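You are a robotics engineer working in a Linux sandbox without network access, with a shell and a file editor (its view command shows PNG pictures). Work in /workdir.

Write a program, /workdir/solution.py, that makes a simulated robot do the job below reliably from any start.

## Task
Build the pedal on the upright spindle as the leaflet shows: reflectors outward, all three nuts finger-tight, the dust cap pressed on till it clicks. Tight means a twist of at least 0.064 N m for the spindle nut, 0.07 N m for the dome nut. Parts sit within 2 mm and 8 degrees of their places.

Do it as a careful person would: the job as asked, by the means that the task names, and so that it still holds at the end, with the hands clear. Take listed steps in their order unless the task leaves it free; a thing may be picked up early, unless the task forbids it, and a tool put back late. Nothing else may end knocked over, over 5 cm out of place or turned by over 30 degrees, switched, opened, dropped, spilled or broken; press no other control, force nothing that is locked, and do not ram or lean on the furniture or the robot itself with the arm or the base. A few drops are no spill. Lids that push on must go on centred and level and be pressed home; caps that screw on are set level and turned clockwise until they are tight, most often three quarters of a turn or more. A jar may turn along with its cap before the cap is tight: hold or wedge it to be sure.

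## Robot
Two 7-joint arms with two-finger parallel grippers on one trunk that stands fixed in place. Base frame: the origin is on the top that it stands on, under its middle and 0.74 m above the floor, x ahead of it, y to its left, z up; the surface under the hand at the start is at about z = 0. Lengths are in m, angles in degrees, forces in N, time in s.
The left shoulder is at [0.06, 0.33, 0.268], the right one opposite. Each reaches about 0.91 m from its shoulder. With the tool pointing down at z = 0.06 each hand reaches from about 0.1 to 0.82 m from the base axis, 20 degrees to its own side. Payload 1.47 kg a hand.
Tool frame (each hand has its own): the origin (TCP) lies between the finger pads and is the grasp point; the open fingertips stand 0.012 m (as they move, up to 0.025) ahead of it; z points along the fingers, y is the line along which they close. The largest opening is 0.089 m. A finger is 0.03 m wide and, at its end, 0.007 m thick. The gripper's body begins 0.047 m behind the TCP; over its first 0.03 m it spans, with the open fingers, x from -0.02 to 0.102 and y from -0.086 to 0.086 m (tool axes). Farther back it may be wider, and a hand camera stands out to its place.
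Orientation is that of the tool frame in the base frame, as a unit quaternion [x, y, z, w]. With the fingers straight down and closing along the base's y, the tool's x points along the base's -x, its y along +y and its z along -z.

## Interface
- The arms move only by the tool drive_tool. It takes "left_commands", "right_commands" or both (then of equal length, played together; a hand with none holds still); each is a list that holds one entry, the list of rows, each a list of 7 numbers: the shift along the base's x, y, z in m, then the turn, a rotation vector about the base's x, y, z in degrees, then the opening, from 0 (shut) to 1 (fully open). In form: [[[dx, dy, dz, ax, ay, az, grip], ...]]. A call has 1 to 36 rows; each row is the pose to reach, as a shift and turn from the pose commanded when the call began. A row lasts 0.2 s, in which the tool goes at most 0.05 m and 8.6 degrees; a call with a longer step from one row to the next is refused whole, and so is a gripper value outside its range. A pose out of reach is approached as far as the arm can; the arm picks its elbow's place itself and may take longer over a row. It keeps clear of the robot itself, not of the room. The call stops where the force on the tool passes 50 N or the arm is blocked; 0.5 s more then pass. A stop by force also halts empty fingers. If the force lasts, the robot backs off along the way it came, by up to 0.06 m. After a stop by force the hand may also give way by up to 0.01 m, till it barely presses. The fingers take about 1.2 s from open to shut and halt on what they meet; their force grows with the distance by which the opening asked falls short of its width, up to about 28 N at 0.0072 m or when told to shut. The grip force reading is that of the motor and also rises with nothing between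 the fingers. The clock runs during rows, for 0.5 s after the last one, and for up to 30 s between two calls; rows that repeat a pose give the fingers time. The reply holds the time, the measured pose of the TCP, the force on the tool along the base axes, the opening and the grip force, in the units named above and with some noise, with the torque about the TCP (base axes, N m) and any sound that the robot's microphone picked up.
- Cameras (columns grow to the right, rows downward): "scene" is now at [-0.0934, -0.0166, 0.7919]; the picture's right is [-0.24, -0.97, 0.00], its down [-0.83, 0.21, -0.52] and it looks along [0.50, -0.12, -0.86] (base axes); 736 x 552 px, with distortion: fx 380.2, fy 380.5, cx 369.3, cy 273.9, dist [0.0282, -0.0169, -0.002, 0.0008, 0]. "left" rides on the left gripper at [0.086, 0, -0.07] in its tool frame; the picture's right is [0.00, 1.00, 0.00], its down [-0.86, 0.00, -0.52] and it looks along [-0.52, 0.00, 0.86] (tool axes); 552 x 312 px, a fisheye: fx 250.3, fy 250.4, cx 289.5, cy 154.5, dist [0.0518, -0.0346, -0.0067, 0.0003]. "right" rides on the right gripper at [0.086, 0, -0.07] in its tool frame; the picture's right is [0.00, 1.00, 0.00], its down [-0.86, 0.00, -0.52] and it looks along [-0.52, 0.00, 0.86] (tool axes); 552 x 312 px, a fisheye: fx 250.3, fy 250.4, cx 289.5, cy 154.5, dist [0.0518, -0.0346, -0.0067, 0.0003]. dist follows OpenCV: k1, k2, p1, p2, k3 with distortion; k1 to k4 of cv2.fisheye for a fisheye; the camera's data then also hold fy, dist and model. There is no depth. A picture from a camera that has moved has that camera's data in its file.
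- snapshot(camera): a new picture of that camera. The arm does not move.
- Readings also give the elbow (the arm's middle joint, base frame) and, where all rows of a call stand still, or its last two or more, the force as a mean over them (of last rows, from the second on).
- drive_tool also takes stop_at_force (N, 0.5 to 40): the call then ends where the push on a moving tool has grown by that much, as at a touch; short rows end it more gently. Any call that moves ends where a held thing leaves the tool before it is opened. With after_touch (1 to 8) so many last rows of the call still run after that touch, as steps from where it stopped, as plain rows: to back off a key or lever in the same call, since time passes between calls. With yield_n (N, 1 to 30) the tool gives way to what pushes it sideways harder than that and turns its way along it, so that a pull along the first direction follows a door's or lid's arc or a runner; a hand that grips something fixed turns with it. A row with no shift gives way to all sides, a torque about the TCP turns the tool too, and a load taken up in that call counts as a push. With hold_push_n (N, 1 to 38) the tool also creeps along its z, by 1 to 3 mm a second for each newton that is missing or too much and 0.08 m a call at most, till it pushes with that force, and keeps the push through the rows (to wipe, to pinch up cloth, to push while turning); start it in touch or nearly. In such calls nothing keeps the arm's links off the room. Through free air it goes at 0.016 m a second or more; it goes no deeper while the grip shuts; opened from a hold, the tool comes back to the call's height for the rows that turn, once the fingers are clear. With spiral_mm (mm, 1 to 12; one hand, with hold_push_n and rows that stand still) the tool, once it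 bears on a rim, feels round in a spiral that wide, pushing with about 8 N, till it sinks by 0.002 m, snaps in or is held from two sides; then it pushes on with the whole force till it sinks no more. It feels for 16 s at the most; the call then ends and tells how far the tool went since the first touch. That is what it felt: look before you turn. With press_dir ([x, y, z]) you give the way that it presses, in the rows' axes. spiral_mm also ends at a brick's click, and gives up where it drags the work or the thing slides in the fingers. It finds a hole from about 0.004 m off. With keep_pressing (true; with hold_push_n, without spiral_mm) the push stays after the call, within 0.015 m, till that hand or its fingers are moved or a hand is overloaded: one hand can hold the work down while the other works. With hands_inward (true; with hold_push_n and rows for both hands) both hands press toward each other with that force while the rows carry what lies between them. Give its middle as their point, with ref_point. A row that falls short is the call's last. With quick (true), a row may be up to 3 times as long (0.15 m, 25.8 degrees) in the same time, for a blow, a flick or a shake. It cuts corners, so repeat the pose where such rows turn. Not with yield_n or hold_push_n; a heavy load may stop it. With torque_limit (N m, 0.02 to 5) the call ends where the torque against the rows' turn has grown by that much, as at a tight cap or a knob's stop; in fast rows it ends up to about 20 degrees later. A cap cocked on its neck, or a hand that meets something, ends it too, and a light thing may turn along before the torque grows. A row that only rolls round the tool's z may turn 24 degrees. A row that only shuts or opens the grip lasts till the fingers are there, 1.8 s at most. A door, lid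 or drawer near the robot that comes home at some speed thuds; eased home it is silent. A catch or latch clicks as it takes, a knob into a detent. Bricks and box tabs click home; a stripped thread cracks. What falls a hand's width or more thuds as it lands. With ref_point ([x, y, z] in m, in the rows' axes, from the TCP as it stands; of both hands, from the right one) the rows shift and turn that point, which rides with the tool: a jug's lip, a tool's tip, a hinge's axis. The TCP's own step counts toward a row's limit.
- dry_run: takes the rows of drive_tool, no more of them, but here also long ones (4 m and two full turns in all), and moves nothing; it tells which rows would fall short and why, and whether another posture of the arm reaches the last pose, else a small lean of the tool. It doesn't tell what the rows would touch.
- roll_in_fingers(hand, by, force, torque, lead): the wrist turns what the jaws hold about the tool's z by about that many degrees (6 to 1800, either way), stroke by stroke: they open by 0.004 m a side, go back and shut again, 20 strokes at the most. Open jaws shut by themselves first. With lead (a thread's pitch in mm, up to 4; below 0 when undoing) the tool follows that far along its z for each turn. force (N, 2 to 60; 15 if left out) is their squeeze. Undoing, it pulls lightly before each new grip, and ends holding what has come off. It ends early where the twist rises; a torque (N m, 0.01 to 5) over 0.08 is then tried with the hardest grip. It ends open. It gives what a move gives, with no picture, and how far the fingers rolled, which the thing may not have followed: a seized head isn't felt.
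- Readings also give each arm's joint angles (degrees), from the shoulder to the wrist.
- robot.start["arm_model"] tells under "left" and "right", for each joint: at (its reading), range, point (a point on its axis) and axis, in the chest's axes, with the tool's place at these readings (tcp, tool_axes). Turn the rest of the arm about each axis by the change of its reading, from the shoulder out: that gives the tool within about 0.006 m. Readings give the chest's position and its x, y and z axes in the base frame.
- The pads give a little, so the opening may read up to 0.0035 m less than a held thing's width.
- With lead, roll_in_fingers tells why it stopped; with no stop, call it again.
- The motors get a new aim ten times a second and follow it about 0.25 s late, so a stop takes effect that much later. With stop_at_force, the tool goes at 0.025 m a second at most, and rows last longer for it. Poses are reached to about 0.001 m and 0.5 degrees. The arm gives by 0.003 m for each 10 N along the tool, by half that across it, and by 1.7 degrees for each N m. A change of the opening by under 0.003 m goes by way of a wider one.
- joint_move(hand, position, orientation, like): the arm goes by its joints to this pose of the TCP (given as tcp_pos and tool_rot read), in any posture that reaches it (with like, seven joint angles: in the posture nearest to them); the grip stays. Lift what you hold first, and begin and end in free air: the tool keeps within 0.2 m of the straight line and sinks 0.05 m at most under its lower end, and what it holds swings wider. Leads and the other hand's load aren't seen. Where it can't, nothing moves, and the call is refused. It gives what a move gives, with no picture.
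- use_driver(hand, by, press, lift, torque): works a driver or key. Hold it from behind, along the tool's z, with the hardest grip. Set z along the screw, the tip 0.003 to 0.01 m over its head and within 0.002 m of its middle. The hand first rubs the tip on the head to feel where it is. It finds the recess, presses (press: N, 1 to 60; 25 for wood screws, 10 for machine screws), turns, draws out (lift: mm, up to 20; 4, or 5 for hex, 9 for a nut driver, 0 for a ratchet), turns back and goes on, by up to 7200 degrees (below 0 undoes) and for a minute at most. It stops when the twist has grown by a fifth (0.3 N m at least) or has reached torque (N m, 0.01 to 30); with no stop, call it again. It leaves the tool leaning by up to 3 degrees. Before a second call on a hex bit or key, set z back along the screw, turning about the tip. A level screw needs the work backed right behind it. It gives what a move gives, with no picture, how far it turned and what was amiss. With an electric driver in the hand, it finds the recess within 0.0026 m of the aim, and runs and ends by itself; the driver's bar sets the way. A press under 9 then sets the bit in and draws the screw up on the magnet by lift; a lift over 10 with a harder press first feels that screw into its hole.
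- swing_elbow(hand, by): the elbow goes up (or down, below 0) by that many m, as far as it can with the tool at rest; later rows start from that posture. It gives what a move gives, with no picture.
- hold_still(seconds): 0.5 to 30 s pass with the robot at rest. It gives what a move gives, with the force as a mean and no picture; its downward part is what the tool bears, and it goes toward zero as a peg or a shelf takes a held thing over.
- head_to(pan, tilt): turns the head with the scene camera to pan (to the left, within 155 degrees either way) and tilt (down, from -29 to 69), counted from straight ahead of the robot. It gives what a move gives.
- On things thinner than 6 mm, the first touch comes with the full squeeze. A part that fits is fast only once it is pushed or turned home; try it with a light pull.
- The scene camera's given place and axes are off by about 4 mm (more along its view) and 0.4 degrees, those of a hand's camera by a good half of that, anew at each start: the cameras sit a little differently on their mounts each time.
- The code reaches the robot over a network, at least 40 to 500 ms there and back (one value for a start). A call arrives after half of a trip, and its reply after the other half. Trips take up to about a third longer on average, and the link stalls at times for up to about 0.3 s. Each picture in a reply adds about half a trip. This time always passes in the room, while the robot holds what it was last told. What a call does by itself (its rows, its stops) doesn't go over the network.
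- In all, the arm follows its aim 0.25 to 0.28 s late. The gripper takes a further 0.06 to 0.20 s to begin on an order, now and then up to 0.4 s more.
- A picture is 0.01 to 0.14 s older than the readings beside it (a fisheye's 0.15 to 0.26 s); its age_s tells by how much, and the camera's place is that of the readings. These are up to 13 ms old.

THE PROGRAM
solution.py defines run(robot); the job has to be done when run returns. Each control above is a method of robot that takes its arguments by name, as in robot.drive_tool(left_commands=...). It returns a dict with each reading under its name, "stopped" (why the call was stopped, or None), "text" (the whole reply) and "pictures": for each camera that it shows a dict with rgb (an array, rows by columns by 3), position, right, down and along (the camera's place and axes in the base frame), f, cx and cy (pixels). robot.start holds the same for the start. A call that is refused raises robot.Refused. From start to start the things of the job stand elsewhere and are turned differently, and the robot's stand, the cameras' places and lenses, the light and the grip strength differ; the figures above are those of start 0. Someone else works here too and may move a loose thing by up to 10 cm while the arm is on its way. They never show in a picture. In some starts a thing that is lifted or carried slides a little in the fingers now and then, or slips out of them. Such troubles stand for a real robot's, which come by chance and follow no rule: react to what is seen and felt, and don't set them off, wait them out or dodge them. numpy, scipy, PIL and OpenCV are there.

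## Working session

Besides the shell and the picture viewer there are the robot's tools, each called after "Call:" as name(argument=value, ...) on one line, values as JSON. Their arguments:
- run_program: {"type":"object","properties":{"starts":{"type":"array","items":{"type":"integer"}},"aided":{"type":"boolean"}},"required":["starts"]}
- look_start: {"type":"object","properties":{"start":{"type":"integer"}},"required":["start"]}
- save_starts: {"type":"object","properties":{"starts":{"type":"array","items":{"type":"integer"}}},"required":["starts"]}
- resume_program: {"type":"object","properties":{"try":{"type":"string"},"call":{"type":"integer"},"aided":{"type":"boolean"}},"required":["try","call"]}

Start 0 reads:
time_s: 0.0
left_tcp_pos: [0.3812, 0.0898, 0.3252]
left_tool_rot: [0.0, 1.0, 0.0, 0.0]
left_ft_force: [0.8, -0.2, 0.3]
left_wrist_torque: [-0.01, -0.03, -0.02]
left_opening: 0.0889
left_gripper_force: 0.1
left_joint angles: [48.2, -15.4, -9.8, 116.6, -2.7, 78.5, -140.7]
left_elbow: [0.0488, 0.3595, 0.5619]
right_tcp_pos: [0.3538, -0.298, 0.3782]
right_tool_rot: [-0.001, 1.0, 0.001, 0.001]
right_ft_force: [-0.1, -0.3, -0.7]
right_wrist_torque: [-0.03, 0.01, -0.01]
right_opening: 0.0887
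right_gripper_force: 0.1
right_joint angles: [74.6, -51.9, -37.2, 120.5, -29.2, 103.0, -137.8]
right_elbow: [0.0361, -0.536, 0.4813]
chest position: [-0.0001, -0.0001, 0.2678]
chest axes: [[1.0, 0.0004, 0.0], [-0.0004, 1.0, 0.0], [0.0, 0.0, 1.0]]
head pan, tilt: [-14.0, 58.8]
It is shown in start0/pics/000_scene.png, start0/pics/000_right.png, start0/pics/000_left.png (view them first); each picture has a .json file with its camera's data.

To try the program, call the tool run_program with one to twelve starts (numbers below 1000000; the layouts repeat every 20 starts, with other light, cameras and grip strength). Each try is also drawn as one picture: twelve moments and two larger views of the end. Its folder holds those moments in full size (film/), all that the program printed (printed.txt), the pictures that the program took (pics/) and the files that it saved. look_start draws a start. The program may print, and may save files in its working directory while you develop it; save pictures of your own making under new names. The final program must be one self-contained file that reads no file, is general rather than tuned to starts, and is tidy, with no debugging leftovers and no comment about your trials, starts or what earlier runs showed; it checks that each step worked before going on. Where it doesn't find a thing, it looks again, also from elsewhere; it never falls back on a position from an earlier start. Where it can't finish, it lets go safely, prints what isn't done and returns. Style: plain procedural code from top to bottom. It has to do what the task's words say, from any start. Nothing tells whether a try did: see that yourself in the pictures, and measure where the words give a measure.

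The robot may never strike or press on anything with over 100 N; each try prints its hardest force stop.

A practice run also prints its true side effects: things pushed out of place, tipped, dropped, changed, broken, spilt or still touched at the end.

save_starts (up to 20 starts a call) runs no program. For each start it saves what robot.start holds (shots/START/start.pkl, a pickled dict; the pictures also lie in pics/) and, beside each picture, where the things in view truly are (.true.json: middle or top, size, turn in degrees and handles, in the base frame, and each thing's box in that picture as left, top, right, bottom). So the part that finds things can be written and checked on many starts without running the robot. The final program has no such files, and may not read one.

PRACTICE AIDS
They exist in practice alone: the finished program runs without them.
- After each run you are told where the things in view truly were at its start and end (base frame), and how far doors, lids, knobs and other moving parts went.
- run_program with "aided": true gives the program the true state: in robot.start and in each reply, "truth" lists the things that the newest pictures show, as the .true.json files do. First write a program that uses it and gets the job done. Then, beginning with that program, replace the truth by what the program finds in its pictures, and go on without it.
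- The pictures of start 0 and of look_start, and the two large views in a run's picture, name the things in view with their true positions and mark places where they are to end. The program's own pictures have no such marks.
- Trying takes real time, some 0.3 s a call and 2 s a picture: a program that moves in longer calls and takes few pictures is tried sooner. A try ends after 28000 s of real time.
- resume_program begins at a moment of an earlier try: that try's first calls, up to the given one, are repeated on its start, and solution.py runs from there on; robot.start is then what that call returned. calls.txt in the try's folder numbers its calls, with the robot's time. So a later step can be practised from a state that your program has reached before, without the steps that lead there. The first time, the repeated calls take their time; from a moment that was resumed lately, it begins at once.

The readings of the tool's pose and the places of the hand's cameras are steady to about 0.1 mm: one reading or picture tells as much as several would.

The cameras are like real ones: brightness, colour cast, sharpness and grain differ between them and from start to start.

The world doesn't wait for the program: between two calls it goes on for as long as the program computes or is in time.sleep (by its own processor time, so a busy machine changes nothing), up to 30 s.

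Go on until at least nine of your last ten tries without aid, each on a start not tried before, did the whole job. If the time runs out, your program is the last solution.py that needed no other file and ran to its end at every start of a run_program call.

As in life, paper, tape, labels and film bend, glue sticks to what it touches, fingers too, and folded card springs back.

```bash
cd /workdir; ls -laR . | head -50; nproc; free -g
```

```text
.:
total 16
drwxr-xr-x  4 agent agent 4096 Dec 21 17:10 .
drwxr-xr-x 22 root  root  4096 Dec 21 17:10 ..
drwxr-xr-x  2 agent agent 4096 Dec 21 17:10 pics
drwxr-xr-x  3 agent agent 4096 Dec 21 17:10 start0

./pics:
total 8
drwxr-xr-x 2 agent agent 4096 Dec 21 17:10 .
drwxr-xr-x 4 agent agent 4096 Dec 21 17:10 ..

./start0:
total 12
drwxr-xr-x 3 agent agent 4096 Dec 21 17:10 .
drwxr-xr-x 4 agent agent 4096 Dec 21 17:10 ..
drwxr-xr-x 2 agent agent 4096 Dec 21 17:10 pics

./start0/pics:
total 1076
drwxr-xr-x 2 agent agent   4096 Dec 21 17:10 .
drwxr-xr-x 3 agent agent   4096 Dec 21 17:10 ..
-rw-r--r-- 1 agent agent    272 Jan  1  1970 000_left.json
-rw-r--r-- 1 agent agent 279811 Jan  1  1970 000_left.png
-rw-r--r-- 1 agent agent    271 Jan  1  1970 000_right.json
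-rw-r--r-- 1 agent agent 256322 Jan  1  1970 000_right.png
-rw-r--r-- 1 agent agent    278 Jan  1  1970 000_scene.json
-rw-r--r-- 1 agent agent 539646 Jan  1  1970 000_scene.png
2
               total        used        free      shared  buff/cache   available
Mem:               3           0           3           0           0           3
Swap:              0           0           0
```

View /workdir/start0/pics/000_scene.png

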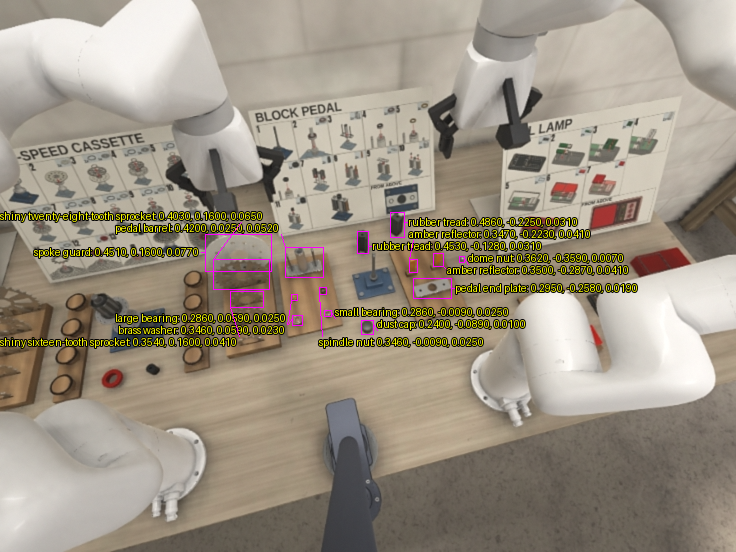

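View /workdir/start0/pics/000_right.png

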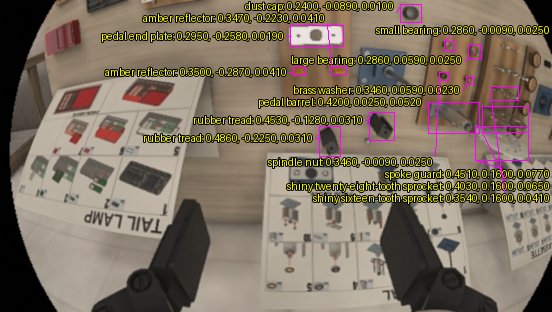

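View /workdir/start0/pics/000_left.png

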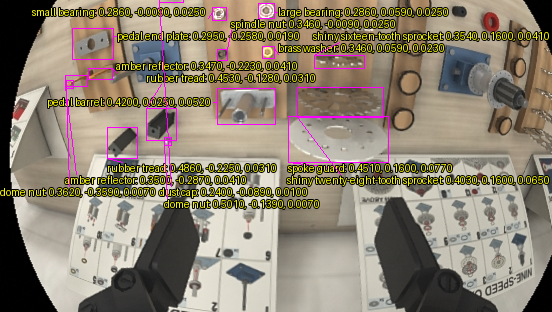

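Call:
save_starts(starts=[0,1,2,3,4,5,6,7,8,9,10,11,12,13,14,15,16,17,18,19])

```text
shots/0: start.pkl, pics/000_scene.true.json, pics/000_right.true.json, pics/000_left.true.json
shots/1: start.pkl, pics/000_scene.true.json, pics/000_right.true.json, pics/000_left.true.json
shots/2: start.pkl, pics/000_scene.true.json, pics/000_right.true.json, pics/000_left.true.json
shots/3: start.pkl, pics/000_scene.true.json, pics/000_right.true.json, pics/000_left.true.json
shots/4: start.pkl, pics/000_scene.true.json, pics/000_right.true.json, pics/000_left.true.json
shots/5: start.pkl, pics/000_scene.true.json, pics/000_right.true.json, pics/000_left.true.json
shots/6: start.pkl, pics/000_scene.true.json, pics/000_right.true.json, pics/000_left.true.json
shots/7: start.pkl, pics/000_scene.true.json, pics/000_right.true.json, pics/000_left.true.json
shots/8: start.pkl, pics/000_scene.true.json, pics/000_right.true.json, pics/000_left.true.json
shots/9: start.pkl, pics/000_scene.true.json, pics/000_right.true.json, pics/000_left.true.json
shots/10: start.pkl, pics/000_scene.true.json, pics/000_right.true.json, pics/000_left.true.json
shots/11: start.pkl, pics/000_scene.true.json, pics/000_right.true.json, pics/000_left.true.json
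shots/12: start.pkl, pics/000_scene.true.json, pics/000_right.true.json, pics/000_left.true.json
shots/13: start.pkl, pics/000_scene.true.json, pics/000_right.true.json, pics/000_left.true.json
shots/14: start.pkl, pics/000_scene.true.json, pics/000_right.true.json, pics/000_left.true.json
shots/15: start.pkl, pics/000_scene.true.json, pics/000_right.true.json, pics/000_left.true.json
shots/16: start.pkl, pics/000_scene.true.json, pics/000_right.true.json, pics/000_left.true.json
shots/17: start.pkl, pics/000_scene.true.json, pics/000_right.true.json, pics/000_left.true.json
shots/18: start.pkl, pics/000_scene.true.json, pics/000_right.true.json, pics/000_left.true.json
shots/19: start.pkl, pics/000_scene.true.json, pics/000_right.true.json, pics/000_left.true.json
```

```bash
cd /workdir; cat start0/pics/*.json; python3 -c "
import sys,numpy,scipy,cv2,PIL;print(sys.version,numpy.__version__,scipy.__version__,cv2.__version__,PIL.__version__)"; pip list 2>/dev/null; which gcc g++
```

```text
{"position": [0.2959, 0.0892, 0.3965], "right": [-0.0007, 1.0, 0.0004], "down": [0.8558, 0.0003, 0.5174], "along": [0.5174, 0.0007, -0.8558], "f": 250.3, "cx": 289.5, "cy": 154.5, "fy": 250.4, "dist": [0.0518, -0.0346, -0.0067, 0.0003], "model": "fisheye", "age_s": 0.209}{"position": [0.2692, -0.2984, 0.4492], "right": [-0.0016, 1.0, 0.0017], "down": [0.8554, 0.0006, 0.518], "along": [0.518, 0.0023, -0.8554], "f": 250.3, "cx": 289.5, "cy": 154.5, "fy": 250.4, "dist": [0.0518, -0.0346, -0.0067, 0.0003], "model": "fisheye", "age_s": 0.217}{"position": [-0.0934, -0.0166, 0.7919], "right": [-0.2409, -0.9705, 0.0], "down": [-0.8299, 0.206, -0.5185], "along": [0.5032, -0.1249, -0.8551], "f": 380.2, "cx": 369.3, "cy": 273.9, "fy": 380.5, "dist": [0.0282, -0.0169, -0.002, 0.0008, 0], "model":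 "radial", "age_s": 0.103}3.13.15 (main, Aug  5 2026, 12:25:43) [GCC 15.3.0] 2.3.5 1.16.1 4.12.0 12.3.0which: no gcc in (/usr/local/sbin:/usr/local/bin:/usr/sbin:/usr/bin:/sbin:/bin)
which: no g++ in (/usr/local/sbin:/usr/local/bin:/usr/sbin:/usr/bin:/sbin:/bin)
```

```bash
cd /workdir; python3 -c "
import pickle,json,numpy as np
from PIL import Image
ims=[]
for i in range(20):
    s=pickle.load(open(f'shots/{i}/start.pkl','rb'))
    ims.append(s['pictures']['scene']['rgb'])
    print(i,s['left_tcp_pos'],s['right_tcp_pos'],s['head pan, tilt'],s['pictures']['scene']['position'],s['chest position'], s['pictures']['scene']['rgb'].shape,s['pictures']['left']['rgb'].shape,s['pictures']['left']['f'])
    seen={}
    for c in ['scene','left','right']:
        for t in json.load(open(f'shots/{i}/pics/000_{c}.true.json'))['things']:
            seen[(t['name'],tuple(t['centre']))]=t
    for k,t in sorted(seen.items()):
        if 'sprock' in k[0] or 'guard' in k[0]: continue
        print('    ',t['name'],t['centre'],t['yaw'],t['tilt'],t['size'] if i<3 else '')
for k in range(0,20,4):
    Image.fromarray(np.vstack([np.hstack(ims[k:k+2]),np.hstack(ims[k+2:k+4])])).save(f'pics/sc{k}.png')
" | head -150
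```

```text
0 [0.3812, 0.0898, 0.3252] [0.3538, -0.298, 0.3782] [-14.0, 58.8] [-0.0934 -0.0166  0.7919] [-0.0001, -0.0001, 0.2678] (552, 736, 3) (312, 552, 3) 250.3
     amber reflector [0.347, -0.223, 0.041] 3.0 0 [0.003, 0.016, 0.061]
     amber reflector [0.35, -0.287, 0.041] 3.0 0 [0.003, 0.016, 0.061]
     brass washer [0.346, 0.059, 0.023] -90.0 0 [0.015, 0.015, 0.002]
     dome nut [0.362, -0.359, 0.007] 98.0 0 [0.011, 0.013, 0.013]
     dome nut [0.501, -0.139, 0.007] -40.0 0 [0.011, 0.013, 0.013]
     dust cap [0.24, -0.089, 0.01] 60.0 0 [0.025, 0.025, 0.02]
     large bearing [0.286, 0.059, 0.025] -90.0 0 [0.022, 0.022, 0.006]
     pedal barrel [0.42, 0.025, 0.052] -90.0 0 [0.086, 0.029, 0.083]
     pedal end plate [0.295, -0.258, 0.019] -87.0 0 [0.086, 0.029, 0.002]
     rubber tread [0.453, -0.128, 0.031] 159.0 0 [0.024, 0.024, 0.062]
     rubber tread [0.486, -0.225, 0.031] -55.0 0 [0.024, 0.024, 0.062]
     small bearing [0.286, -0.009, 0.025] -90.0 0 [0.016, 0.016, 0.005]
     spindle nut [0.346, -0.009, 0.025] -90.0 0 [0.013, 0.015, 0.006]
1 [0.3852, 0.071, 0.341] [0.3423, -0.1905, 0.3487] [-13.3, 59.7] [-0.0941 -0.0156  0.7908] [0.0, 0.0001, 0.268] (552, 736, 3) (312, 552, 3) 250.3
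     amber reflector [0.432, -0.286, 0.041] -1.0 0 [0.003, 0.016, 0.061]
     amber reflector [0.433, -0.222, 0.041] -1.0 0 [0.003, 0.016, 0.061]
     brass washer [0.388, 0.095, 0.023] -92.0 0 [0.015, 0.015, 0.002]
     dome nut [0.175, -0.353, 0.007] -26.0 0 [0.011, 0.013, 0.013]
     dome nut [0.485, -0.165, 0.007] 5.0 0 [0.011, 0.013, 0.013]
     dust cap [0.269, -0.269, 0.01] -115.0 0 [0.025, 0.025, 0.02]
     large bearing [0.328, 0.098, 0.025] -92.0 0 [0.022, 0.022, 0.006]
     pedal barrel [0.245, -0.034, 0.042] 74.0 0 [0.086, 0.029, 0.083]
     pedal end plate [0.379, -0.254, 0.019] -91.0 0 [0.086, 0.029, 0.002]
     rubber tread [0.246, -0.15, 0.031] 2.0 0 [0.024, 0.024, 0.062]
     rubber tread [0.261, -0.206, 0.031] -145.0 0 [0.024, 0.024, 0.062]
     small bearing [0.325, 0.03, 0.025] -92.0 0 [0.016, 0.016, 0.005]
     spindle nut [0.385, 0.028, 0.025] -92.0 0 [0.013, 0.015, 0.006]
2 [0.3195, -0.0251, 0.411] [0.381, -0.3967, 0.375] [-31.8, 62.5] [-0.1054 -0.0339  0.7876] [-0.0002, 0.0002, 0.268] (552, 736, 3) (312, 552, 3) 250.3
     amber reflector [0.328, -0.418, 0.041] 0.0 0 [0.003, 0.016, 0.061]
     amber reflector [0.328, -0.354, 0.041] 0.0 0 [0.003, 0.016, 0.061]
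     brass washer [0.293, -0.054, 0.023] -84.0 0 [0.015, 0.015, 0.002]
     dome nut [0.19, -0.275, 0.007] -63.0 0 [0.011, 0.013, 0.013]
     dome nut [0.304, -0.263, 0.013] 100.0 0 [0.011, 0.013, 0.013]
     dust cap [0.125, -0.077, 0.01] -81.0 0 [0.025, 0.025, 0.02]
     large bearing [0.233, -0.06, 0.025] -84.0 0 [0.022, 0.022, 0.006]
     pedal barrel [0.427, -0.255, 0.042] 81.0 0 [0.086, 0.029, 0.083]
     pedal end plate [0.274, -0.386, 0.019] -90.0 0 [0.086, 0.029, 0.002]
     peg board [0.306, -0.386, 0.012] -90.0 0 [0.124, 0.2, 0.024]
     rubber tread [0.128, -0.441, 0.031] 73.0 0 [0.024, 0.024, 0.062]
     rubber tread [0.365, -0.266, 0.031] -23.0 0 [0.024, 0.024, 0.062]
     small bearing [0.24, -0.128, 0.025] -84.0 0 [0.016, 0.016, 0.005]
     spindle nut [0.3, -0.122, 0.025] -84.0 0 [0.013, 0.015, 0.006]
3 [0.4624, 0.0072, 0.3425] [0.3759, -0.4137, 0.361] [-25.4, 63.6] [-0.1031 -0.027   0.7864] [0.0001, -0.0, 0.268] (552, 736, 3) (312, 552, 3) 250.3
     amber reflector [0.39, -0.367, 0.041] -15.0 0 
     amber reflector [0.407, -0.305, 0.041] -15.0 0 
     brass washer [0.368, -0.004, 0.023] -91.0 0 
     dome nut [0.393, -0.397, 0.017] -141.0 0 
     dome nut [0.435, -0.131, 0.007] 126.0 0 
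     dust cap [0.088, -0.081, 0.01] -144.0 0 
     large bearing [0.308, -0.002, 0.025] -91.0 0 
     pedal barrel [0.286, -0.145, 0.043] 6.0 5 
     pedal end plate [0.347, -0.322, 0.019] -105.0 0 
     rubber tread [0.177, -0.11, 0.031] 180.0 0 
     rubber tread [0.464, -0.168, 0.031] 4.0 0 
     small bearing [0.307, -0.07, 0.025] -91.0 0 
     spindle nut [0.367, -0.072, 0.025] -91.0 0 
4 [0.3191, -0.0291, 0.3717] [0.3876, -0.3674, 0.3148] [-12.9, 60.9] [-0.0955 -0.0149  0.7895] [-0.0001, 0.0001, 0.2679] (552, 736, 3) (312, 552, 3) 250.3
     amber reflector [0.28, -0.305, 0.041] 4.0 0 
     amber reflector [0.284, -0.369, 0.041] 4.0 0 
     brass washer [0.346, 0.009, 0.023] -90.0 0 
     dome nut [0.185, -0.175, 0.007] 55.0 0 
     dome nut [0.319, -0.123, 0.007] 27.0 0 
     dust cap [0.173, -0.103, 0.01] 151.0 0 
     large bearing [0.286, 0.009, 0.025] -90.0 0 
     pedal barrel [0.421, -0.196, 0.042] -92.0 0 
     pedal end plate [0.228, -0.341, 0.019] -86.0 0 
     peg board [0.26, -0.339, 0.012] -86.0 0 
     rubber tread [0.252, -0.18, 0.031] -49.0 0 
     rubber tread [0.471, -0.416, 0.031] 33.0 0 
     small bearing [0.286, -0.059, 0.025] -90.0 0 
     spindle nut [0.346, -0.059, 0.025] -90.0 0 
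5 [0.3193, -0.0252, 0.411] [0.331, -0.3944, 0.4042] [-34.5, 65.4] [-0.11   -0.0344  0.7844] [-0.0, -0.0001, 0.268] (552, 736, 3) (312, 552, 3) 250.3
     amber reflector [0.28, -0.317, 0.041] 0.0 0 
     amber reflector [0.28, -0.253, 0.041] 0.0 0 
     brass washer [0.246, 0.059, 0.023] -90.0 0 
     dome nut [0.142, -0.083, 0.007] 137.0 0 
     dome nut [0.319, -0.381, 0.007] 25.0 0 
     dust cap [0.017, -0.208, 0.01] 56.0 0 
     large bearing [0.186, 0.059, 0.025] -90.0 0 
     leaflet [0.528, -0.097, 0.133] -91.0 0 
     pedal barrel [0.344, -0.137, 0.042] 133.0 0 
     pedal end plate [0.226, -0.285, 0.019] -90.0 0 
     rubber tread [0.162, -0.409, 0.031] 107.0 0 
     rubber tread [0.308, -0.29, 0.041] -1.0 0 
     small bearing [0.186, -0.009, 0.025] -90.0 0 
     spindle nut [0.246, -0.009, 0.025] -90.0 0 
6 [0.3184, 0.0346, 0.374] [0.3441, -0.3092, 0.3853] [-15.3, 61.1] [-0.0964 -0.0174  0.7891] [-0.0001, 0.0, 0.268] (552, 736, 3) (312, 552, 3) 250.3
     amber reflector [0.345, -0.304, 0.041] -2.0 0 
     amber reflector [0.348, -0.24, 0.041] -2.0 0 
     brass washer [0.292, 0.041, 0.023] -90.0 0 
     dome nut [0.193, -0.242, 0.007] -45.0 0 
     dome nut [0.195, -0.19, 0.007] -66.0 0 
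     dust cap [0.389, -0.127, 0.01] 59.0 0 
     large bearing [0.232, 0.041, 0.025] -90.0 0 
     pedal barrel [0.111, -0.152, 0.042] 142.0 0 
     pedal end plate [0.292, -0.27, 0.019] -92.0 0 
     rubber tread [0.217, -0.072, 0.012] 74.0 90 
     rubber tread [0.224, -0.315, 0.041] -1.0 0 
     small bearing [0.232, -0.027, 0.025] -90.0 0 
     spindle nut [0.292, -0.027, 0.025] -90.0 0 
7 [0.39, -0.0343, 0.3229] [0.3776, -0.4177, 0.3078] [-46.6, 56.8] [-0.1112 -0.0515  0.7944] [-0.0001, -0.0001, 0.268] (552, 736, 3) (312, 552, 3) 250.3
     amber reflector [0.276, -0.265, 0.041] 7.0 0 
     amber reflector [0.283, -0.329, 0.041] 7.0 0 
     brass washer [0.297, 0.028, 0.023] -85.0 0 
     dome nut [0.223, -0.175, 0.007] 36.0 0 
     dome nut [0.472, -0.385, 0.007] 134.0 0 
     dust cap [0.403, -0.197, 0.01] -25.0 0 
     large bearing [0.237, 0.024, 0.025] -85.0 0 
     leaflet [0.568, -0.117, 0.133] -93.0 0 
     pedal barrel [0.113, -0.132, 0.042] 2.0 0 
     pedal end plate [0.226, -0.303, 0.019] -83.0 0 
     rubber tread [0.204, -0.421, 0.012] -157.0 90 
     rubber tread [0.404, -0.28, 0.031] -59.0 0 
     small bearing [0.243, -0.044, 0.025] -85.0 0 
     spindle nut [0.302, -0.039, 0.025] -85.0 0 
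8 [0.4617, 0.0326, 0.3963] [0.3687, -0.2798, 0.3573] [-19.2, 64.7] [-0.1019 -0.0203  0.7851] [0.0, -0.0001, 0.268] (552, 736, 3) (312, 552, 3) 250.3
     amber reflector [0.359, -0.304, 0.041] -18.0 0 
     amber reflector [0.379, -0.243, 0.041] -18.0 0 
     brass washer [0.372, 0.045, 0.023] -91.0 0 
     dome nut [0.186, -0.092, 0.007] 100.0 0 
     dome nut [0.487, -0.201, 0.007] 167.0 0 
     dust cap [0.241, -0.128, 0.01] 140.0 0 
     large bearing [0.312, 0.047, 0.025] -91.0 0 
     pedal barrel [0.473, -0.026, 0.052] 59.0 0 
     pedal end plate [0.317, -0.257, 0.019] -108.0 0 
     peg board [0.348, -0.267, 0.012] -108.0 0 
     rubber tread [0.426, -0.136, 0.031] 162.0 0 
     rubber tread [0.488, -0.291, 0.012] -8.0 90 
     small bearing [0.311, -0.021, 0.025] -91.0 0 
     spindle nut [0.371, -0.023, 0.025] -91.0 0 
9 [0.4626, -0.0114, 0.3141] [0.0684, -0.7302, 0.3597] [-55.4, 66.1] [-0.126  -0.0493  0.7837] [-0.0001, 0.0, 0.268] (552, 736, 3) (312, 552, 3) 250.3
     amber reflector [0.38, -0.567, 0.041] 0.0 0 
     amber reflector [0.38, -0.503, 0.041] 0.0 0 
     brass washer [0.254, -0.218, 0.023] -86.0 0 
     dome nut [0.281, -0.581, 0.017] -146.0 0 
     dome nut [0.428, -0.556, 0.017] 59.0 0 
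     dust cap [0.283, -0.375, 0.01] -54.0 0 
     large bearing [0.194, -0.222, 0.025] -86.0 0 
     pedal barrel [0.147, -0.467, 0.042] -56.0 0 
     pedal end plate [0.326, -0.535, 0.019] -90.0 0 
     rubber tread [0.159, -0.588, 0.031] 168.0 0 
     rubber tread [0.272, -0.634, 0.031] 12.0 0 
     small bearing [0.199, -0.29, 0.025] -86.0 0 
     spindle nut [0.258, -0.286, 0.025] -86.0 0 
10 [0.3192, 0.0281, 0.3661] [0.4339, -0.3298, 0.3569] [-19.0, 67.3] [-0.1048 -0.019   0.7825] [0.0002, 0.0, 0.2678] (552, 736, 3) (312, 552, 3) 250.3
     amber reflector [0.274, -0.31, 0.041] -1.0 0 
     amber reflector [0.275, -0.246, 0.041] -1.0 0 
     brass washer [0.154, 0.069, 0.023] -80.0 0 
     dome nut [0.147, -0.099, 0.007] 155.0 0 Exception ignored on flushing sys.stdout:
BrokenPipeError: [Errno 32] Broken pipe
```

```bash
cd /workdir; python3 -c "
import pickle,json,numpy as np
from PIL import Image
ims=[]
for i in range(20):
    s=pickle.load(open(f'shots/{i}/start.pkl','rb'))
    ims.append(s['pictures']['scene']['rgb'])
    if i<10: continue
    print(i,s['left_tcp_pos'],s['right_tcp_pos'],s['head pan, tilt'])
    seen={}
    for c in ['scene','left','right']:
        for t in json.load(open(f'shots/{i}/pics/000_{c}.true.json'))['things']:
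            seen[(t['name'],tuple(t['centre']))]=t
    for k,t in sorted(seen.items()):
        if any(w in k[0] for w in ['sprock','guard','small b','spindle nut','brass']): continue
        print('    ',t['name'],t['centre'],t['yaw'],t['tilt'])
for k in range(0,20,4):
    Image.fromarray(np.vstack([np.hstack(ims[k:k+2]),np.hstack(ims[k+2:k+4])])).save(f'pics/sc{k}.png')
" 
```

```text
10 [0.3192, 0.0281, 0.3661] [0.4339, -0.3298, 0.3569] [-19.0, 67.3]
     amber reflector [0.274, -0.31, 0.041] -1.0 0
     amber reflector [0.275, -0.246, 0.041] -1.0 0
     dome nut [0.147, -0.099, 0.007] 155.0 0
     dome nut [0.392, -0.128, 0.007] -121.0 0
     dust cap [0.333, -0.09, 0.01] -53.0 0
     large bearing [0.095, 0.058, 0.025] -80.0 0
     leaflet [0.53, -0.056, 0.133] -92.0 0
     pedal barrel [0.339, 0.019, 0.042] 35.0 0
     pedal end plate [0.221, -0.277, 0.019] -91.0 0
     rubber tread [0.073, -0.189, 0.031] 9.0 0
     rubber tread [0.386, -0.08, 0.031] -107.0 0
11 [0.3805, 0.0928, 0.3257] [0.3751, -0.2713, 0.3458] [-19.8, 58.8]
     amber reflector [0.262, -0.271, 0.041] 15.0 0
     amber reflector [0.279, -0.333, 0.041] 15.0 0
     dome nut [0.284, -0.077, 0.007] 39.0 0
     dome nut [0.475, -0.407, 0.007] 61.0 0
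     dust cap [0.537, 0.106, 0.01] -155.0 0
     large bearing [0.286, 0.059, 0.025] -90.0 0
     pedal barrel [0.439, -0.172, 0.042] 54.0 0
     pedal end plate [0.218, -0.316, 0.019] -75.0 0
     rubber tread [0.265, -0.148, 0.012] -75.0 90
     rubber tread [0.408, -0.083, 0.031] -169.0 0
12 [0.3915, -0.0098, 0.3793] [0.4602, -0.4834, 0.3298] [-23.0, 62.9]
     amber reflector [0.396, -0.372, 0.041] 0.0 0
     amber reflector [0.396, -0.308, 0.041] 0.0 0
     dome nut [0.194, -0.207, 0.007] 44.0 0
     dome nut [0.25, -0.19, 0.007] -24.0 0
     dust cap [0.195, -0.14, 0.01] 86.0 0
     large bearing [0.286, 0.009, 0.025] -90.0 0
     leaflet [0.447, -0.71, 0.133] -90.0 0
     pedal barrel [0.158, -0.063, 0.042] 132.0 0
     pedal end plate [0.342, -0.34, 0.019] -90.0 0
     rubber tread [0.177, -0.261, 0.031] 90.0 0
     rubber tread [0.287, -0.448, 0.031] -154.0 0
13 [0.4626, -0.0163, 0.3021] [0.3634, -0.4404, 0.3536] [-10.2, 68.0]
     amber reflector [0.277, -0.335, 0.041] -3.0 0
     amber reflector [0.28, -0.271, 0.041] -3.0 0
     dome nut [0.324, -0.256, 0.017] 119.0 0
     dome nut [0.324, -0.096, 0.007] 60.0 0
     dust cap [0.309, -0.165, 0.01] -128.0 0
     large bearing [0.195, 0.05, 0.025] -91.0 0
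     leaflet [0.505, -0.108, 0.133] -91.0 0
     pedal barrel [0.031, -0.155, 0.042] -51.0 0
     pedal end plate [0.224, -0.301, 0.019] -93.0 0
     rubber tread [0.363, -0.179, 0.031] 64.0 0
     rubber tread [0.406, -0.377, 0.031] 30.0 0
14 [0.4561, 0.0788, 0.3999] [0.3634, -0.2865, 0.3293] [-7.8, 62.1]
     amber reflector [0.391, -0.273, 0.041] -2.0 0
     amber reflector [0.394, -0.209, 0.041] -2.0 0
     dome nut [0.194, -0.216, 0.007] 74.0 0
     dome nut [0.388, -0.241, 0.017] 131.0 0
     dust cap [0.5, -0.358, 0.01] -127.0 0
     large bearing [0.281, 0.106, 0.025] -95.0 0
     pedal barrel [0.179, -0.145, 0.042] 5.0 0
     pedal end plate [0.338, -0.238, 0.019] -92.0 0
     peg board [0.37, -0.24, 0.012] -92.0 0
     rubber tread [0.158, 0.002, 0.031] 55.0 0
     rubber tread [0.234, -0.339, 0.031] -68.0 0
15 [0.3699, 0.1286, 0.3529] [0.3504, -0.1751, 0.4017] [-7.2, 62.3]
     amber reflector [0.267, -0.206, 0.041] 20.0 0
     amber reflector [0.289, -0.266, 0.041] 20.0 0
     dome nut [0.374, -0.028, 0.006] -4.0 90
     dust cap [0.157, 0.031, 0.01] 78.0 0
     large bearing [0.286, 0.109, 0.025] -90.0 0
     pedal barrel [0.45, -0.059, 0.042] 79.0 0
     pedal end plate [0.227, -0.254, 0.019] -70.0 0
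     rubber tread [0.41, -0.355, 0.031] 154.0 0
     rubber tread [0.42, -0.263, 0.031] 137.0 0
16 [0.3822, 0.0857, 0.3147] [0.3545, -0.2974, 0.3386] [-9.3, 65.8]
     amber reflector [0.331, -0.362, 0.041] -18.0 0
     amber reflector [0.351, -0.301, 0.041] -18.0 0
     dome nut [0.419, -0.089, 0.007] -58.0 0
     dome nut [0.43, -0.299, 0.017] 114.0 0
     dust cap [0.2, -0.101, 0.01] -96.0 0
     large bearing [0.236, 0.059, 0.025] -90.0 0
     pedal barrel [0.33, -0.117, 0.048] -76.0 0
     pedal end plate [0.29, -0.315, 0.019] -108.0 0
     rubber tread [0.087, -0.073, 0.031] -116.0 0
     rubber tread [0.155, -0.152, 0.031] -50.0 0
17 [0.4623, 0.0194, 0.3824] [0.3275, -0.3267, 0.385] [-42.9, 59.0]
     amber reflector [0.377, -0.346, 0.041] -3.0 0
     amber reflector [0.38, -0.282, 0.041] -3.0 0
     dome nut [0.463, -0.425, 0.007] -147.0 0
     dome nut [0.493, -0.175, 0.007] -41.0 0
     dust cap [0.161, -0.367, 0.01] 115.0 0
     large bearing [0.193, -0.02, 0.025] -82.0 0
     pedal barrel [0.45, -0.08, 0.042] -179.0 0
     pedal end plate [0.324, -0.311, 0.019] -93.0 0
     rubber tread [0.139, -0.24, 0.031] -97.0 0
     rubber tread [0.361, -0.453, 0.031] -128.0 0
18 [0.4627, -0.0093, 0.3551] [0.3333, -0.4545, 0.3892] [-23.7, 65.5]
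     amber reflector [0.283, -0.325, 0.041] -10.0 0
     amber reflector [0.294, -0.262, 0.041] -10.0 0
     dome nut [0.203, -0.42, 0.007] -90.0 0
     dome nut [0.402, -0.375, 0.007] -44.0 0
     dust cap [0.061, -0.077, 0.01] 18.0 0
     large bearing [0.167, 0.053, 0.025] -94.0 0
     leaflet [0.579, -0.139, 0.133] -91.0 0
     pedal barrel [0.202, -0.138, 0.042] -96.0 0
     pedal end plate [0.235, -0.284, 0.019] -100.0 0
     rubber tread [0.265, -0.14, 0.037] -177.0 0
     rubber tread [0.369, -0.148, 0.031] 72.0 0
19 [0.3194, -0.0253, 0.3638] [0.3702, -0.5227, 0.3347] [-31.1, 59.3]
     amber reflector [0.369, -0.457, 0.041] -3.0 0
     amber reflector [0.372, -0.393, 0.041] -3.0 0
     dome nut [0.237, -0.281, 0.007] 77.0 0
     dome nut [0.411, -0.379, 0.017] 33.0 0
     dust cap [0.181, -0.362, 0.01] -6.0 0
     large bearing [0.286, -0.041, 0.025] -90.0 0
     pedal barrel [0.495, -0.071, 0.042] 92.0 0
     pedal end plate [0.316, -0.422, 0.019] -93.0 0
     rubber tread [0.226, -0.225, 0.031] 5.0 0
     rubber tread [0.253, -0.321, 0.031] 59.0 0
```

View /workdir/pics/sc0.png

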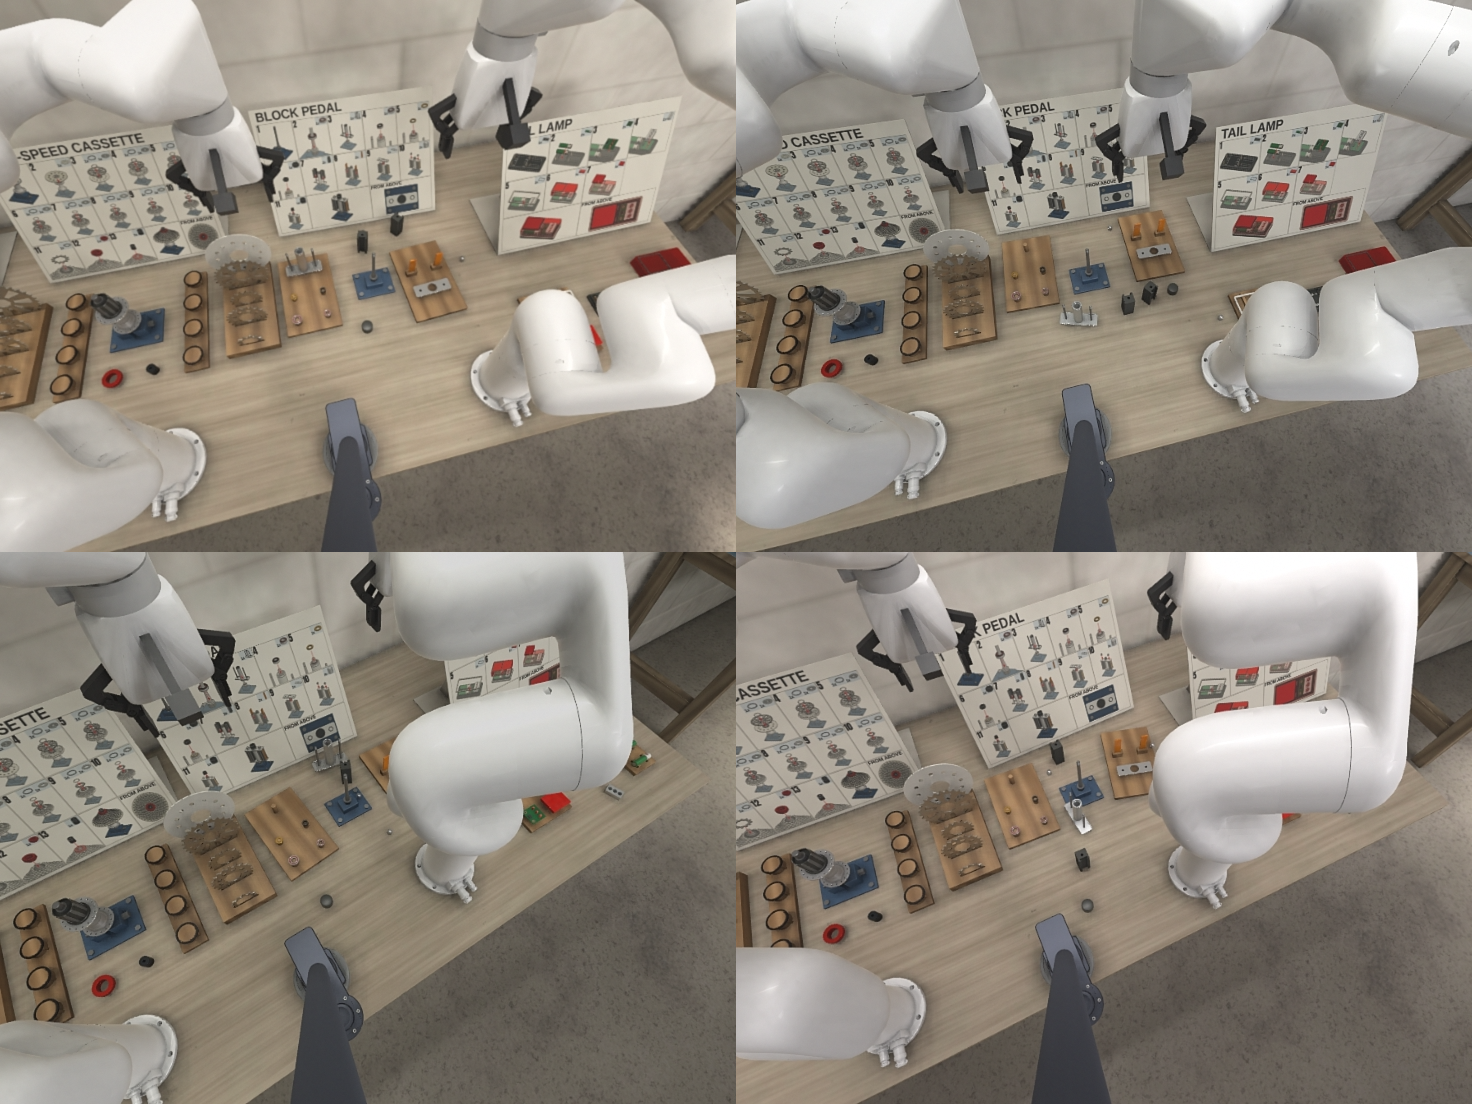

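```bash
cd /workdir; mkdir -p dev; cat > dev/base.py <<'EOF'
import numpy as np, cv2, pickle
from scipy.spatial.transform import Rotation as Rot
DOWN = np.diag([-1.0, 1.0, -1.0])
CAM_T = np.array([0.086, 0, -0.07])
S = {}
def rz(a): return Rot.from_euler('z', a, degrees=True).as_matrix()
def ry(a): return Rot.from_euler('y', a, degrees=True).as_matrix()
def rx(a): return Rot.from_euler('x', a, degrees=True).as_matrix()
def init(robot):
    S['robot']=robot; S['r']=robot.start; S['n']=0
    S['grip']={h:min(1,robot.start[h+'_opening']/0.089) for h in ('left','right')}
def pose(h):
    r=S['r']; return np.array(r[h+'_tcp_pos']), Rot.from_quat(r[h+'_tool_rot']).as_matrix()
def move(h,p,R,grip=None,step=0.04,ang=8,**kw):
    p0,R0=pose(h)
    if grip is not None: S['grip'][h]=grip
    d=np.array(p)-p0; rv=Rot.from_matrix(R@R0.T).as_rotvec(degrees=True)
    n=int(max(1,np.ceil(np.linalg.norm(d)/step),np.ceil(np.linalg.norm(rv)/ang)))
    rows=[[*map(float,d*k/n),*map(float,rv*k/n),S['grip'][h]] for k in range(1,n+1)]
    rows+= [rows[-1]]
    S['r']=S['robot'].drive_tool(**{h+'_commands':[rows[:36]]},**kw)
    r=S['r']
    print('move',h,np.round(p,3),'->',r[h+'_tcp_pos'],r['stopped'],r[h+'_joint angles'])
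    return r
def snap(c,name=None):
    r=S['robot'].snapshot(camera=c)
    if name: pickle.dump(r,open(name+'.pkl','wb'))
    return r
def cam_at(h,cpos,R):
    return move(h,np.array(cpos)-R@CAM_T,R)
EOF
cat > dev/e1.py <<'EOF'
def run(robot):
    init(robot)
    print(robot.start.get('truth'))
    r=move('left',[0.3,0.3,0.35],DOWN)
    print(r['text']); print(r.keys(), r['pictures'].keys())
    # leaflet
    R=ry(-35)@DOWN
    for y in (-0.2,-0.12,-0.04):
        for z,x in ((0.27,0.47),(0.2,0.45)):
            move('right',[x,y,z],R)
            r=snap('right')
    print(r['text'])
    move('right',[0.4,-0.1,0.3],DOWN)
    for p in ([0.36,-0.12,0.16],[0.33,0.02,0.16],[0.33,-0.26,0.16],[0.25,-0.09,0.12]):
        move('right',p,DOWN); snap('right')
EOF
cat dev/base.py dev/e1.py > solution.py
```

```text
(no output)
```

Call:
run_program(starts=[0], aided=true)

```text
start 0: the program ran to its end; ended at 21 s after 22 calls; force stops 0; side effects: none; picture: runs/002_start0/film.png
truly, at the start (base frame, m): large bearing middle [0.286, 0.059, 0.025], turned -90.0 degrees; pedal barrel middle [0.42, 0.025, 0.052], turned -90.0 degrees; small bearing middle [0.286, -0.009, 0.025], turned -90.0 degrees; brass washer middle [0.346, 0.059, 0.023], turned -90.0 degrees; pedal end plate middle [0.295, -0.258, 0.019], turned -87.0 degrees; rubber tread middle [0.486, -0.225, 0.031], turned -55.0 degrees; amber reflector middle [0.35, -0.287, 0.041], turned 3.0 degrees; rubber tread middle [0.453, -0.128, 0.031], turned 159.0 degrees; amber reflector middle [0.347, -0.223, 0.041], turned 3.0 degrees; spindle nut middle [0.346, -0.009, 0.025], turned -90.0 degrees; dust cap middle [0.24, -0.089, 0.01], turned 60.0 degrees; dome nut middle [0.362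, -0.359, 0.007], turned 98.0 degrees; dome nut middle [0.501, -0.139, 0.007], turned -40.0 degrees; spoke guard middle [0.451, 0.16, 0.077], turned -90.0 degrees; shiny twenty-eight-tooth sprocket middle [0.403, 0.16, 0.065], turned -90.0 degrees; shiny sixteen-tooth sprocket middle [0.354, 0.16, 0.041], turned -90.0 degrees
truly, at the end (base frame, m): large bearing middle [0.286, 0.059, 0.025], turned -90.0 degrees; pedal barrel middle [0.42, 0.025, 0.052], turned -90.0 degrees; small bearing middle [0.286, -0.009, 0.025], turned -90.0 degrees; brass washer middle [0.346, 0.059, 0.023], turned -90.0 degrees; pedal end plate middle [0.295, -0.258, 0.019], turned -87.0 degrees; rubber tread middle [0.486, -0.225, 0.031], turned -55.0 degrees; amber reflector middle [0.35, -0.287, 0.041], turned 3.0 degrees; rubber tread middle [0.453, -0.128, 0.031], turned 159.0 degrees; amber reflector middle [0.347, -0.223, 0.041], turned 3.0 degrees; spindle nut middle [0.346, -0.009, 0.025], turned -90.0 degrees; dust cap middle [0.24, -0.089, 0.01], turned 60.0 degrees; dome nut middle [0.362, -0.359, 0.007], turned 98.0 degrees; dome nut middle [0.501, -0.139, 0.007], turned -40.0 degrees; peg board middle [0.358, 0.025, 0.019], turned -90.0 degrees; peg board middle [0.327, -0.256, 0.012], turned -87.0 degrees; shiny twenty-tooth sprocket middle [0.306, 0.16, 0.049], turned -90.0 degrees
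eft_tool_rot: [-0.001, 1.0, -0.001, 0.0]
left_ft_force: [0.7, -0.5, 0.1]
left_wrist_torque: [-0.01, 0.03, -0.02]
left_opening: 0.0889
left_gripper_force: 0.2
left_joint angles: [38.8, -50.0, -17.9, 133.8, -13.6, 94.6, -154.0]
left_elbow: [-0.0844, 0.4636, 0.4944]
right_tcp_pos: [0.3538, -0.2979, 0.3782]
right_tool_rot: [-0.001, 1.0, 0.001, 0.001]
right_ft_force: [-0.1, 1.0, -0.1]
right_wrist_torque: [-0.01, -0.04, -0.01]
right_opening: 0.0887
right_gripper_force: 0.1
right_joint angles: [74.6, -51.9, -37.2, 120.5, -29.2, 102.9, -137.8]
right_elbow: [0.038, -0.5342, 0.4832]
left joints allow a turn about the tool's z of: [110.0, -360.0]
chest position: [-0.0001, -0.0001, 0.2678]
chest axes: [[1.0, 0.0001, 0.0], [-0.0001, 1.0, 0.0], [0.0, 0.0, 1.0]]
head pan, tilt: [-14.0, 58.8]
dict_keys(['stopped', 'text', 'time_s', 'left_tcp_pos', 'left_tool_rot', 'left_ft_force', 'left_wrist_torque', 'left_opening', 'left_gripper_force', 'left_joint angles', 'left_elbow', 'right_tcp_pos', 'right_tool_rot', 'right_ft_force', 'right_wrist_torque', 'right_opening', 'right_gripper_force', 'right_joint angles', 'right_elbow', "left joints allow a turn about the tool's z of", 'chest position', 'chest axes', 'head pan, tilt', 'truth', 'pictures']) dict_keys([])
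move right [ 0.47 -0.2   0.27] -> [0.4721, -0.1991, 0.2704] None [75.0, -42.5, -45.5, 145.4, -64.7, 51.3, -113.3]
move right [ 0.45 -0.2   0.2 ] -> [0.4506, -0.2011, 0.2003] None [72.6, -39.3, -49.8, 154.3, -75.1, 42.2, -103.4]
move right [ 0.47 -0.12  0.27] -> [0.468, -0.1187, 0.2698] None [84.0, -30.5, -44.5, 139.5, -61.0, 49.3, -105.0]
move right [ 0.45 -0.12  0.2 ] -> [0.4505, -0.121, 0.2007] None [82.5, -25.8, -47.7, 147.3, -69.6, 39.6, -94.7]
move right [ 0.47 -0.04  0.27] -> [0.4696, -0.04, 0.2672] None [90.9, -15.5, -45.3, 130.7, -52.6, 45.5, -102.3]
move right [ 0.45 -0.04  0.2 ] -> [0.4491, -0.0406, 0.2005] None [88.8, -10.5, -45.0, 137.9, -57.5, 36.4, -93.5]
taken
move right [ 0.4 -0.1  0.3] -> [0.4, -0.0997, 0.3001] None [99.6, -25.8, -54.3, 118.2, -21.3, 78.3, -127.3]
move right [ 0.36 -0.12  0.16] -> [0.3594, -0.1201, 0.1608] None [95.2, -27.7, -57.5, 142.8, -28.2, 56.4, -122.3]
move right [0.33 0.02 0.16] -> [0.3305, 0.0228, 0.1587] None [117.2, 0.4, -64.7, 128.8, 0.3, 51.0, -127.6]
move right [ 0.33 -0.26  0.16] -> [0.3318, -0.261, 0.1617] None [70.8, -54.9, -52.1, 155.6, -42.5, 71.5, -129.4]
move right [ 0.25 -0.09  0.12] -> [0.2488, -0.0917, 0.1207] None [96.7, -32.3, -46.9, 157.3, -30.5, 50.4, -104.8]
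```

```bash
cd /workdir; ls -R runs/002_start0; cat runs/002_start0/calls.txt | head; head -c 3000 runs/002_start0/printed.txt
```

```text
runs/002_start0:
calls.txt
film
film.png
pics
printed.txt
solution.py

runs/002_start0/film:
00_0s.png
01_0s.png
02_5s.png
03_5s.png
04_5s.png
05_11s.png
06_11s.png
07_17s.png
08_17s.png
09_17s.png
10_21s.png
11_21s.png

runs/002_start0/pics:
000_left.json
000_left.png
000_right.json
000_right.png
000_scene.json
000_scene.png
003_right.json
003_right.png
006_right.json
006_right.png
008_right.json
008_right.png
010_right.json
010_right.png
012_right.json
012_right.png
015_right.json
015_right.png
018_right.json
018_right.png
021_right.json
021_right.png
023_right.json
023_right.png
025_right.json
025_right.png
1 2.0 s drive_tool
2 3.8 s drive_tool
3 3.9 s snapshot
4 5.2 s drive_tool
5 5.3 s snapshot
6 6.8 s drive_tool
7 6.8 s snapshot
8 8.1 s drive_tool
9 8.2 s snapshot
10 9.6 s drive_tool
[{'name': 'large bearing', 'centre': [0.286, 0.059, 0.025], 'size': [0.022, 0.022, 0.006], 'yaw': -90.0, 'tilt': 0, 'foot_top_z': [0.022, 0.028]}, {'name': 'pedal barrel', 'centre': [0.42, 0.025, 0.052], 'size': [0.086, 0.029, 0.083], 'yaw': -90.0, 'tilt': 0, 'foot_top_z': [0.01, 0.093]}, {'name': 'small bearing', 'centre': [0.286, -0.009, 0.025], 'size': [0.016, 0.016, 0.005], 'yaw': -90.0, 'tilt': 0, 'foot_top_z': [0.022, 0.027]}, {'name': 'brass washer', 'centre': [0.346, 0.059, 0.023], 'size': [0.015, 0.015, 0.002], 'yaw': -90.0, 'tilt': 0, 'foot_top_z': [0.022, 0.024]}, {'name': 'pedal end plate', 'centre': [0.295, -0.258, 0.019], 'size': [0.086, 0.029, 0.002], 'yaw': -87.0, 'tilt': 0, 'foot_top_z': [0.018, 0.021]}, {'name': 'rubber tread', 'centre': [0.486, -0.225, 0.031], 'size': [0.024, 0.024, 0.062], 'yaw': -55.0, 'tilt': 0, 'foot_top_z':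 [0.0, 0.062]}, {'name': 'amber reflector', 'centre': [0.35, -0.287, 0.041], 'size': [0.003, 0.016, 0.061], 'yaw': 3.0, 'tilt': 0, 'foot_top_z': [0.01, 0.071]}, {'name': 'rubber tread', 'centre': [0.453, -0.128, 0.031], 'size': [0.024, 0.024, 0.062], 'yaw': 159.0, 'tilt': 0, 'foot_top_z': [0.0, 0.062]}, {'name': 'amber reflector', 'centre': [0.347, -0.223, 0.041], 'size': [0.003, 0.016, 0.061], 'yaw': 3.0, 'tilt': 0, 'foot_top_z': [0.01, 0.071]}, {'name': 'spindle nut', 'centre': [0.346, -0.009, 0.025], 'size': [0.013, 0.015, 0.006], 'yaw': -90.0, 'tilt': 0, 'foot_top_z': [0.022, 0.028]}, {'name': 'dust cap', 'centre': [0.24, -0.089, 0.01], 'size': [0.025, 0.025, 0.02], 'yaw': 60.0, 'tilt': 0, 'foot_top_z': [0.0, 0.02]}, {'name': 'dome nut', 'centre': [0.362, -0.359, 0.007], 'size': [0.011, 0.013, 0.013], 'yaw': 98.0, 'tilt': 0, 'foot_top_z': [0.0, 0.013]}, {'name': 'dome nut', 'centre': [0.501, -0.139, 0.007], 'size': [0.011, 0.013, 0.013], 'yaw': -40.0, 'tilt': 0, 'foot_top_z': [0.0, 0.013]}, {'name': 'spoke guard', 'centre': [0.451, 0.16, 0.077], 'size': [0.142, 0.142, 0.002], 'yaw': -90.0, 'tilt': 88, 'foot_top_z': [0.006, 0.148]}, {'name': 'shiny twenty-eight-tooth sprocket', 'centre': [0.403, 0.16, 0.065], 'size': [0.117, 0.117, 0.002], 'yaw': -90.0, 'tilt': 88, 'foot_top_z': [0.006, 0.123]}, {'name': 'shiny sixteen-tooth sprocket', 'centre': [0.354, 0.16, 0.041], 'size': [0.069, 0.069, 0.002], 'yaw': -90.0, 'tilt': 88, 'foot_top_z': [0.006, 0.075]}]
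move left [0.3  0.3  0.35] -> [0.2982, 0.2996, 0.3506] None [38.8, -50.0, -17.9, 133.8, -13.6, 94.6, -154.0]
time_s: 2.0
left_tcp_pos: [0.2982, 0.2996, 0.3506]
left_tool_rot: [-0.001, 1.0, -0.001, 0.0]
left_ft_force: [0.7, -0.5, 0.1]
left_wrist_torque: [-0.01, 0.03, -0.02]
left_opening: 0.0889
left_gripper_force: 0.2
left_joint angles: [38.8, -50.0, -17.9, 133.8, -13.6, 94.6, -154.0]
left_elbow: [-0.0844, 0.4636, 0.4944]
right_tcp_pos: [0.3538, -0.2979, 0.3782]
right_tool_rot: [-0.001, 1.0, 0.001, 0.001]
right_ft_force: [-0.1, 1.0, -0.1]
right_wrist_torque: [-0.01, -0.04, -0.01]
right_opening: 0.0887
right_gripper_force: 0.1
right_joint angles: [74.6, 
```

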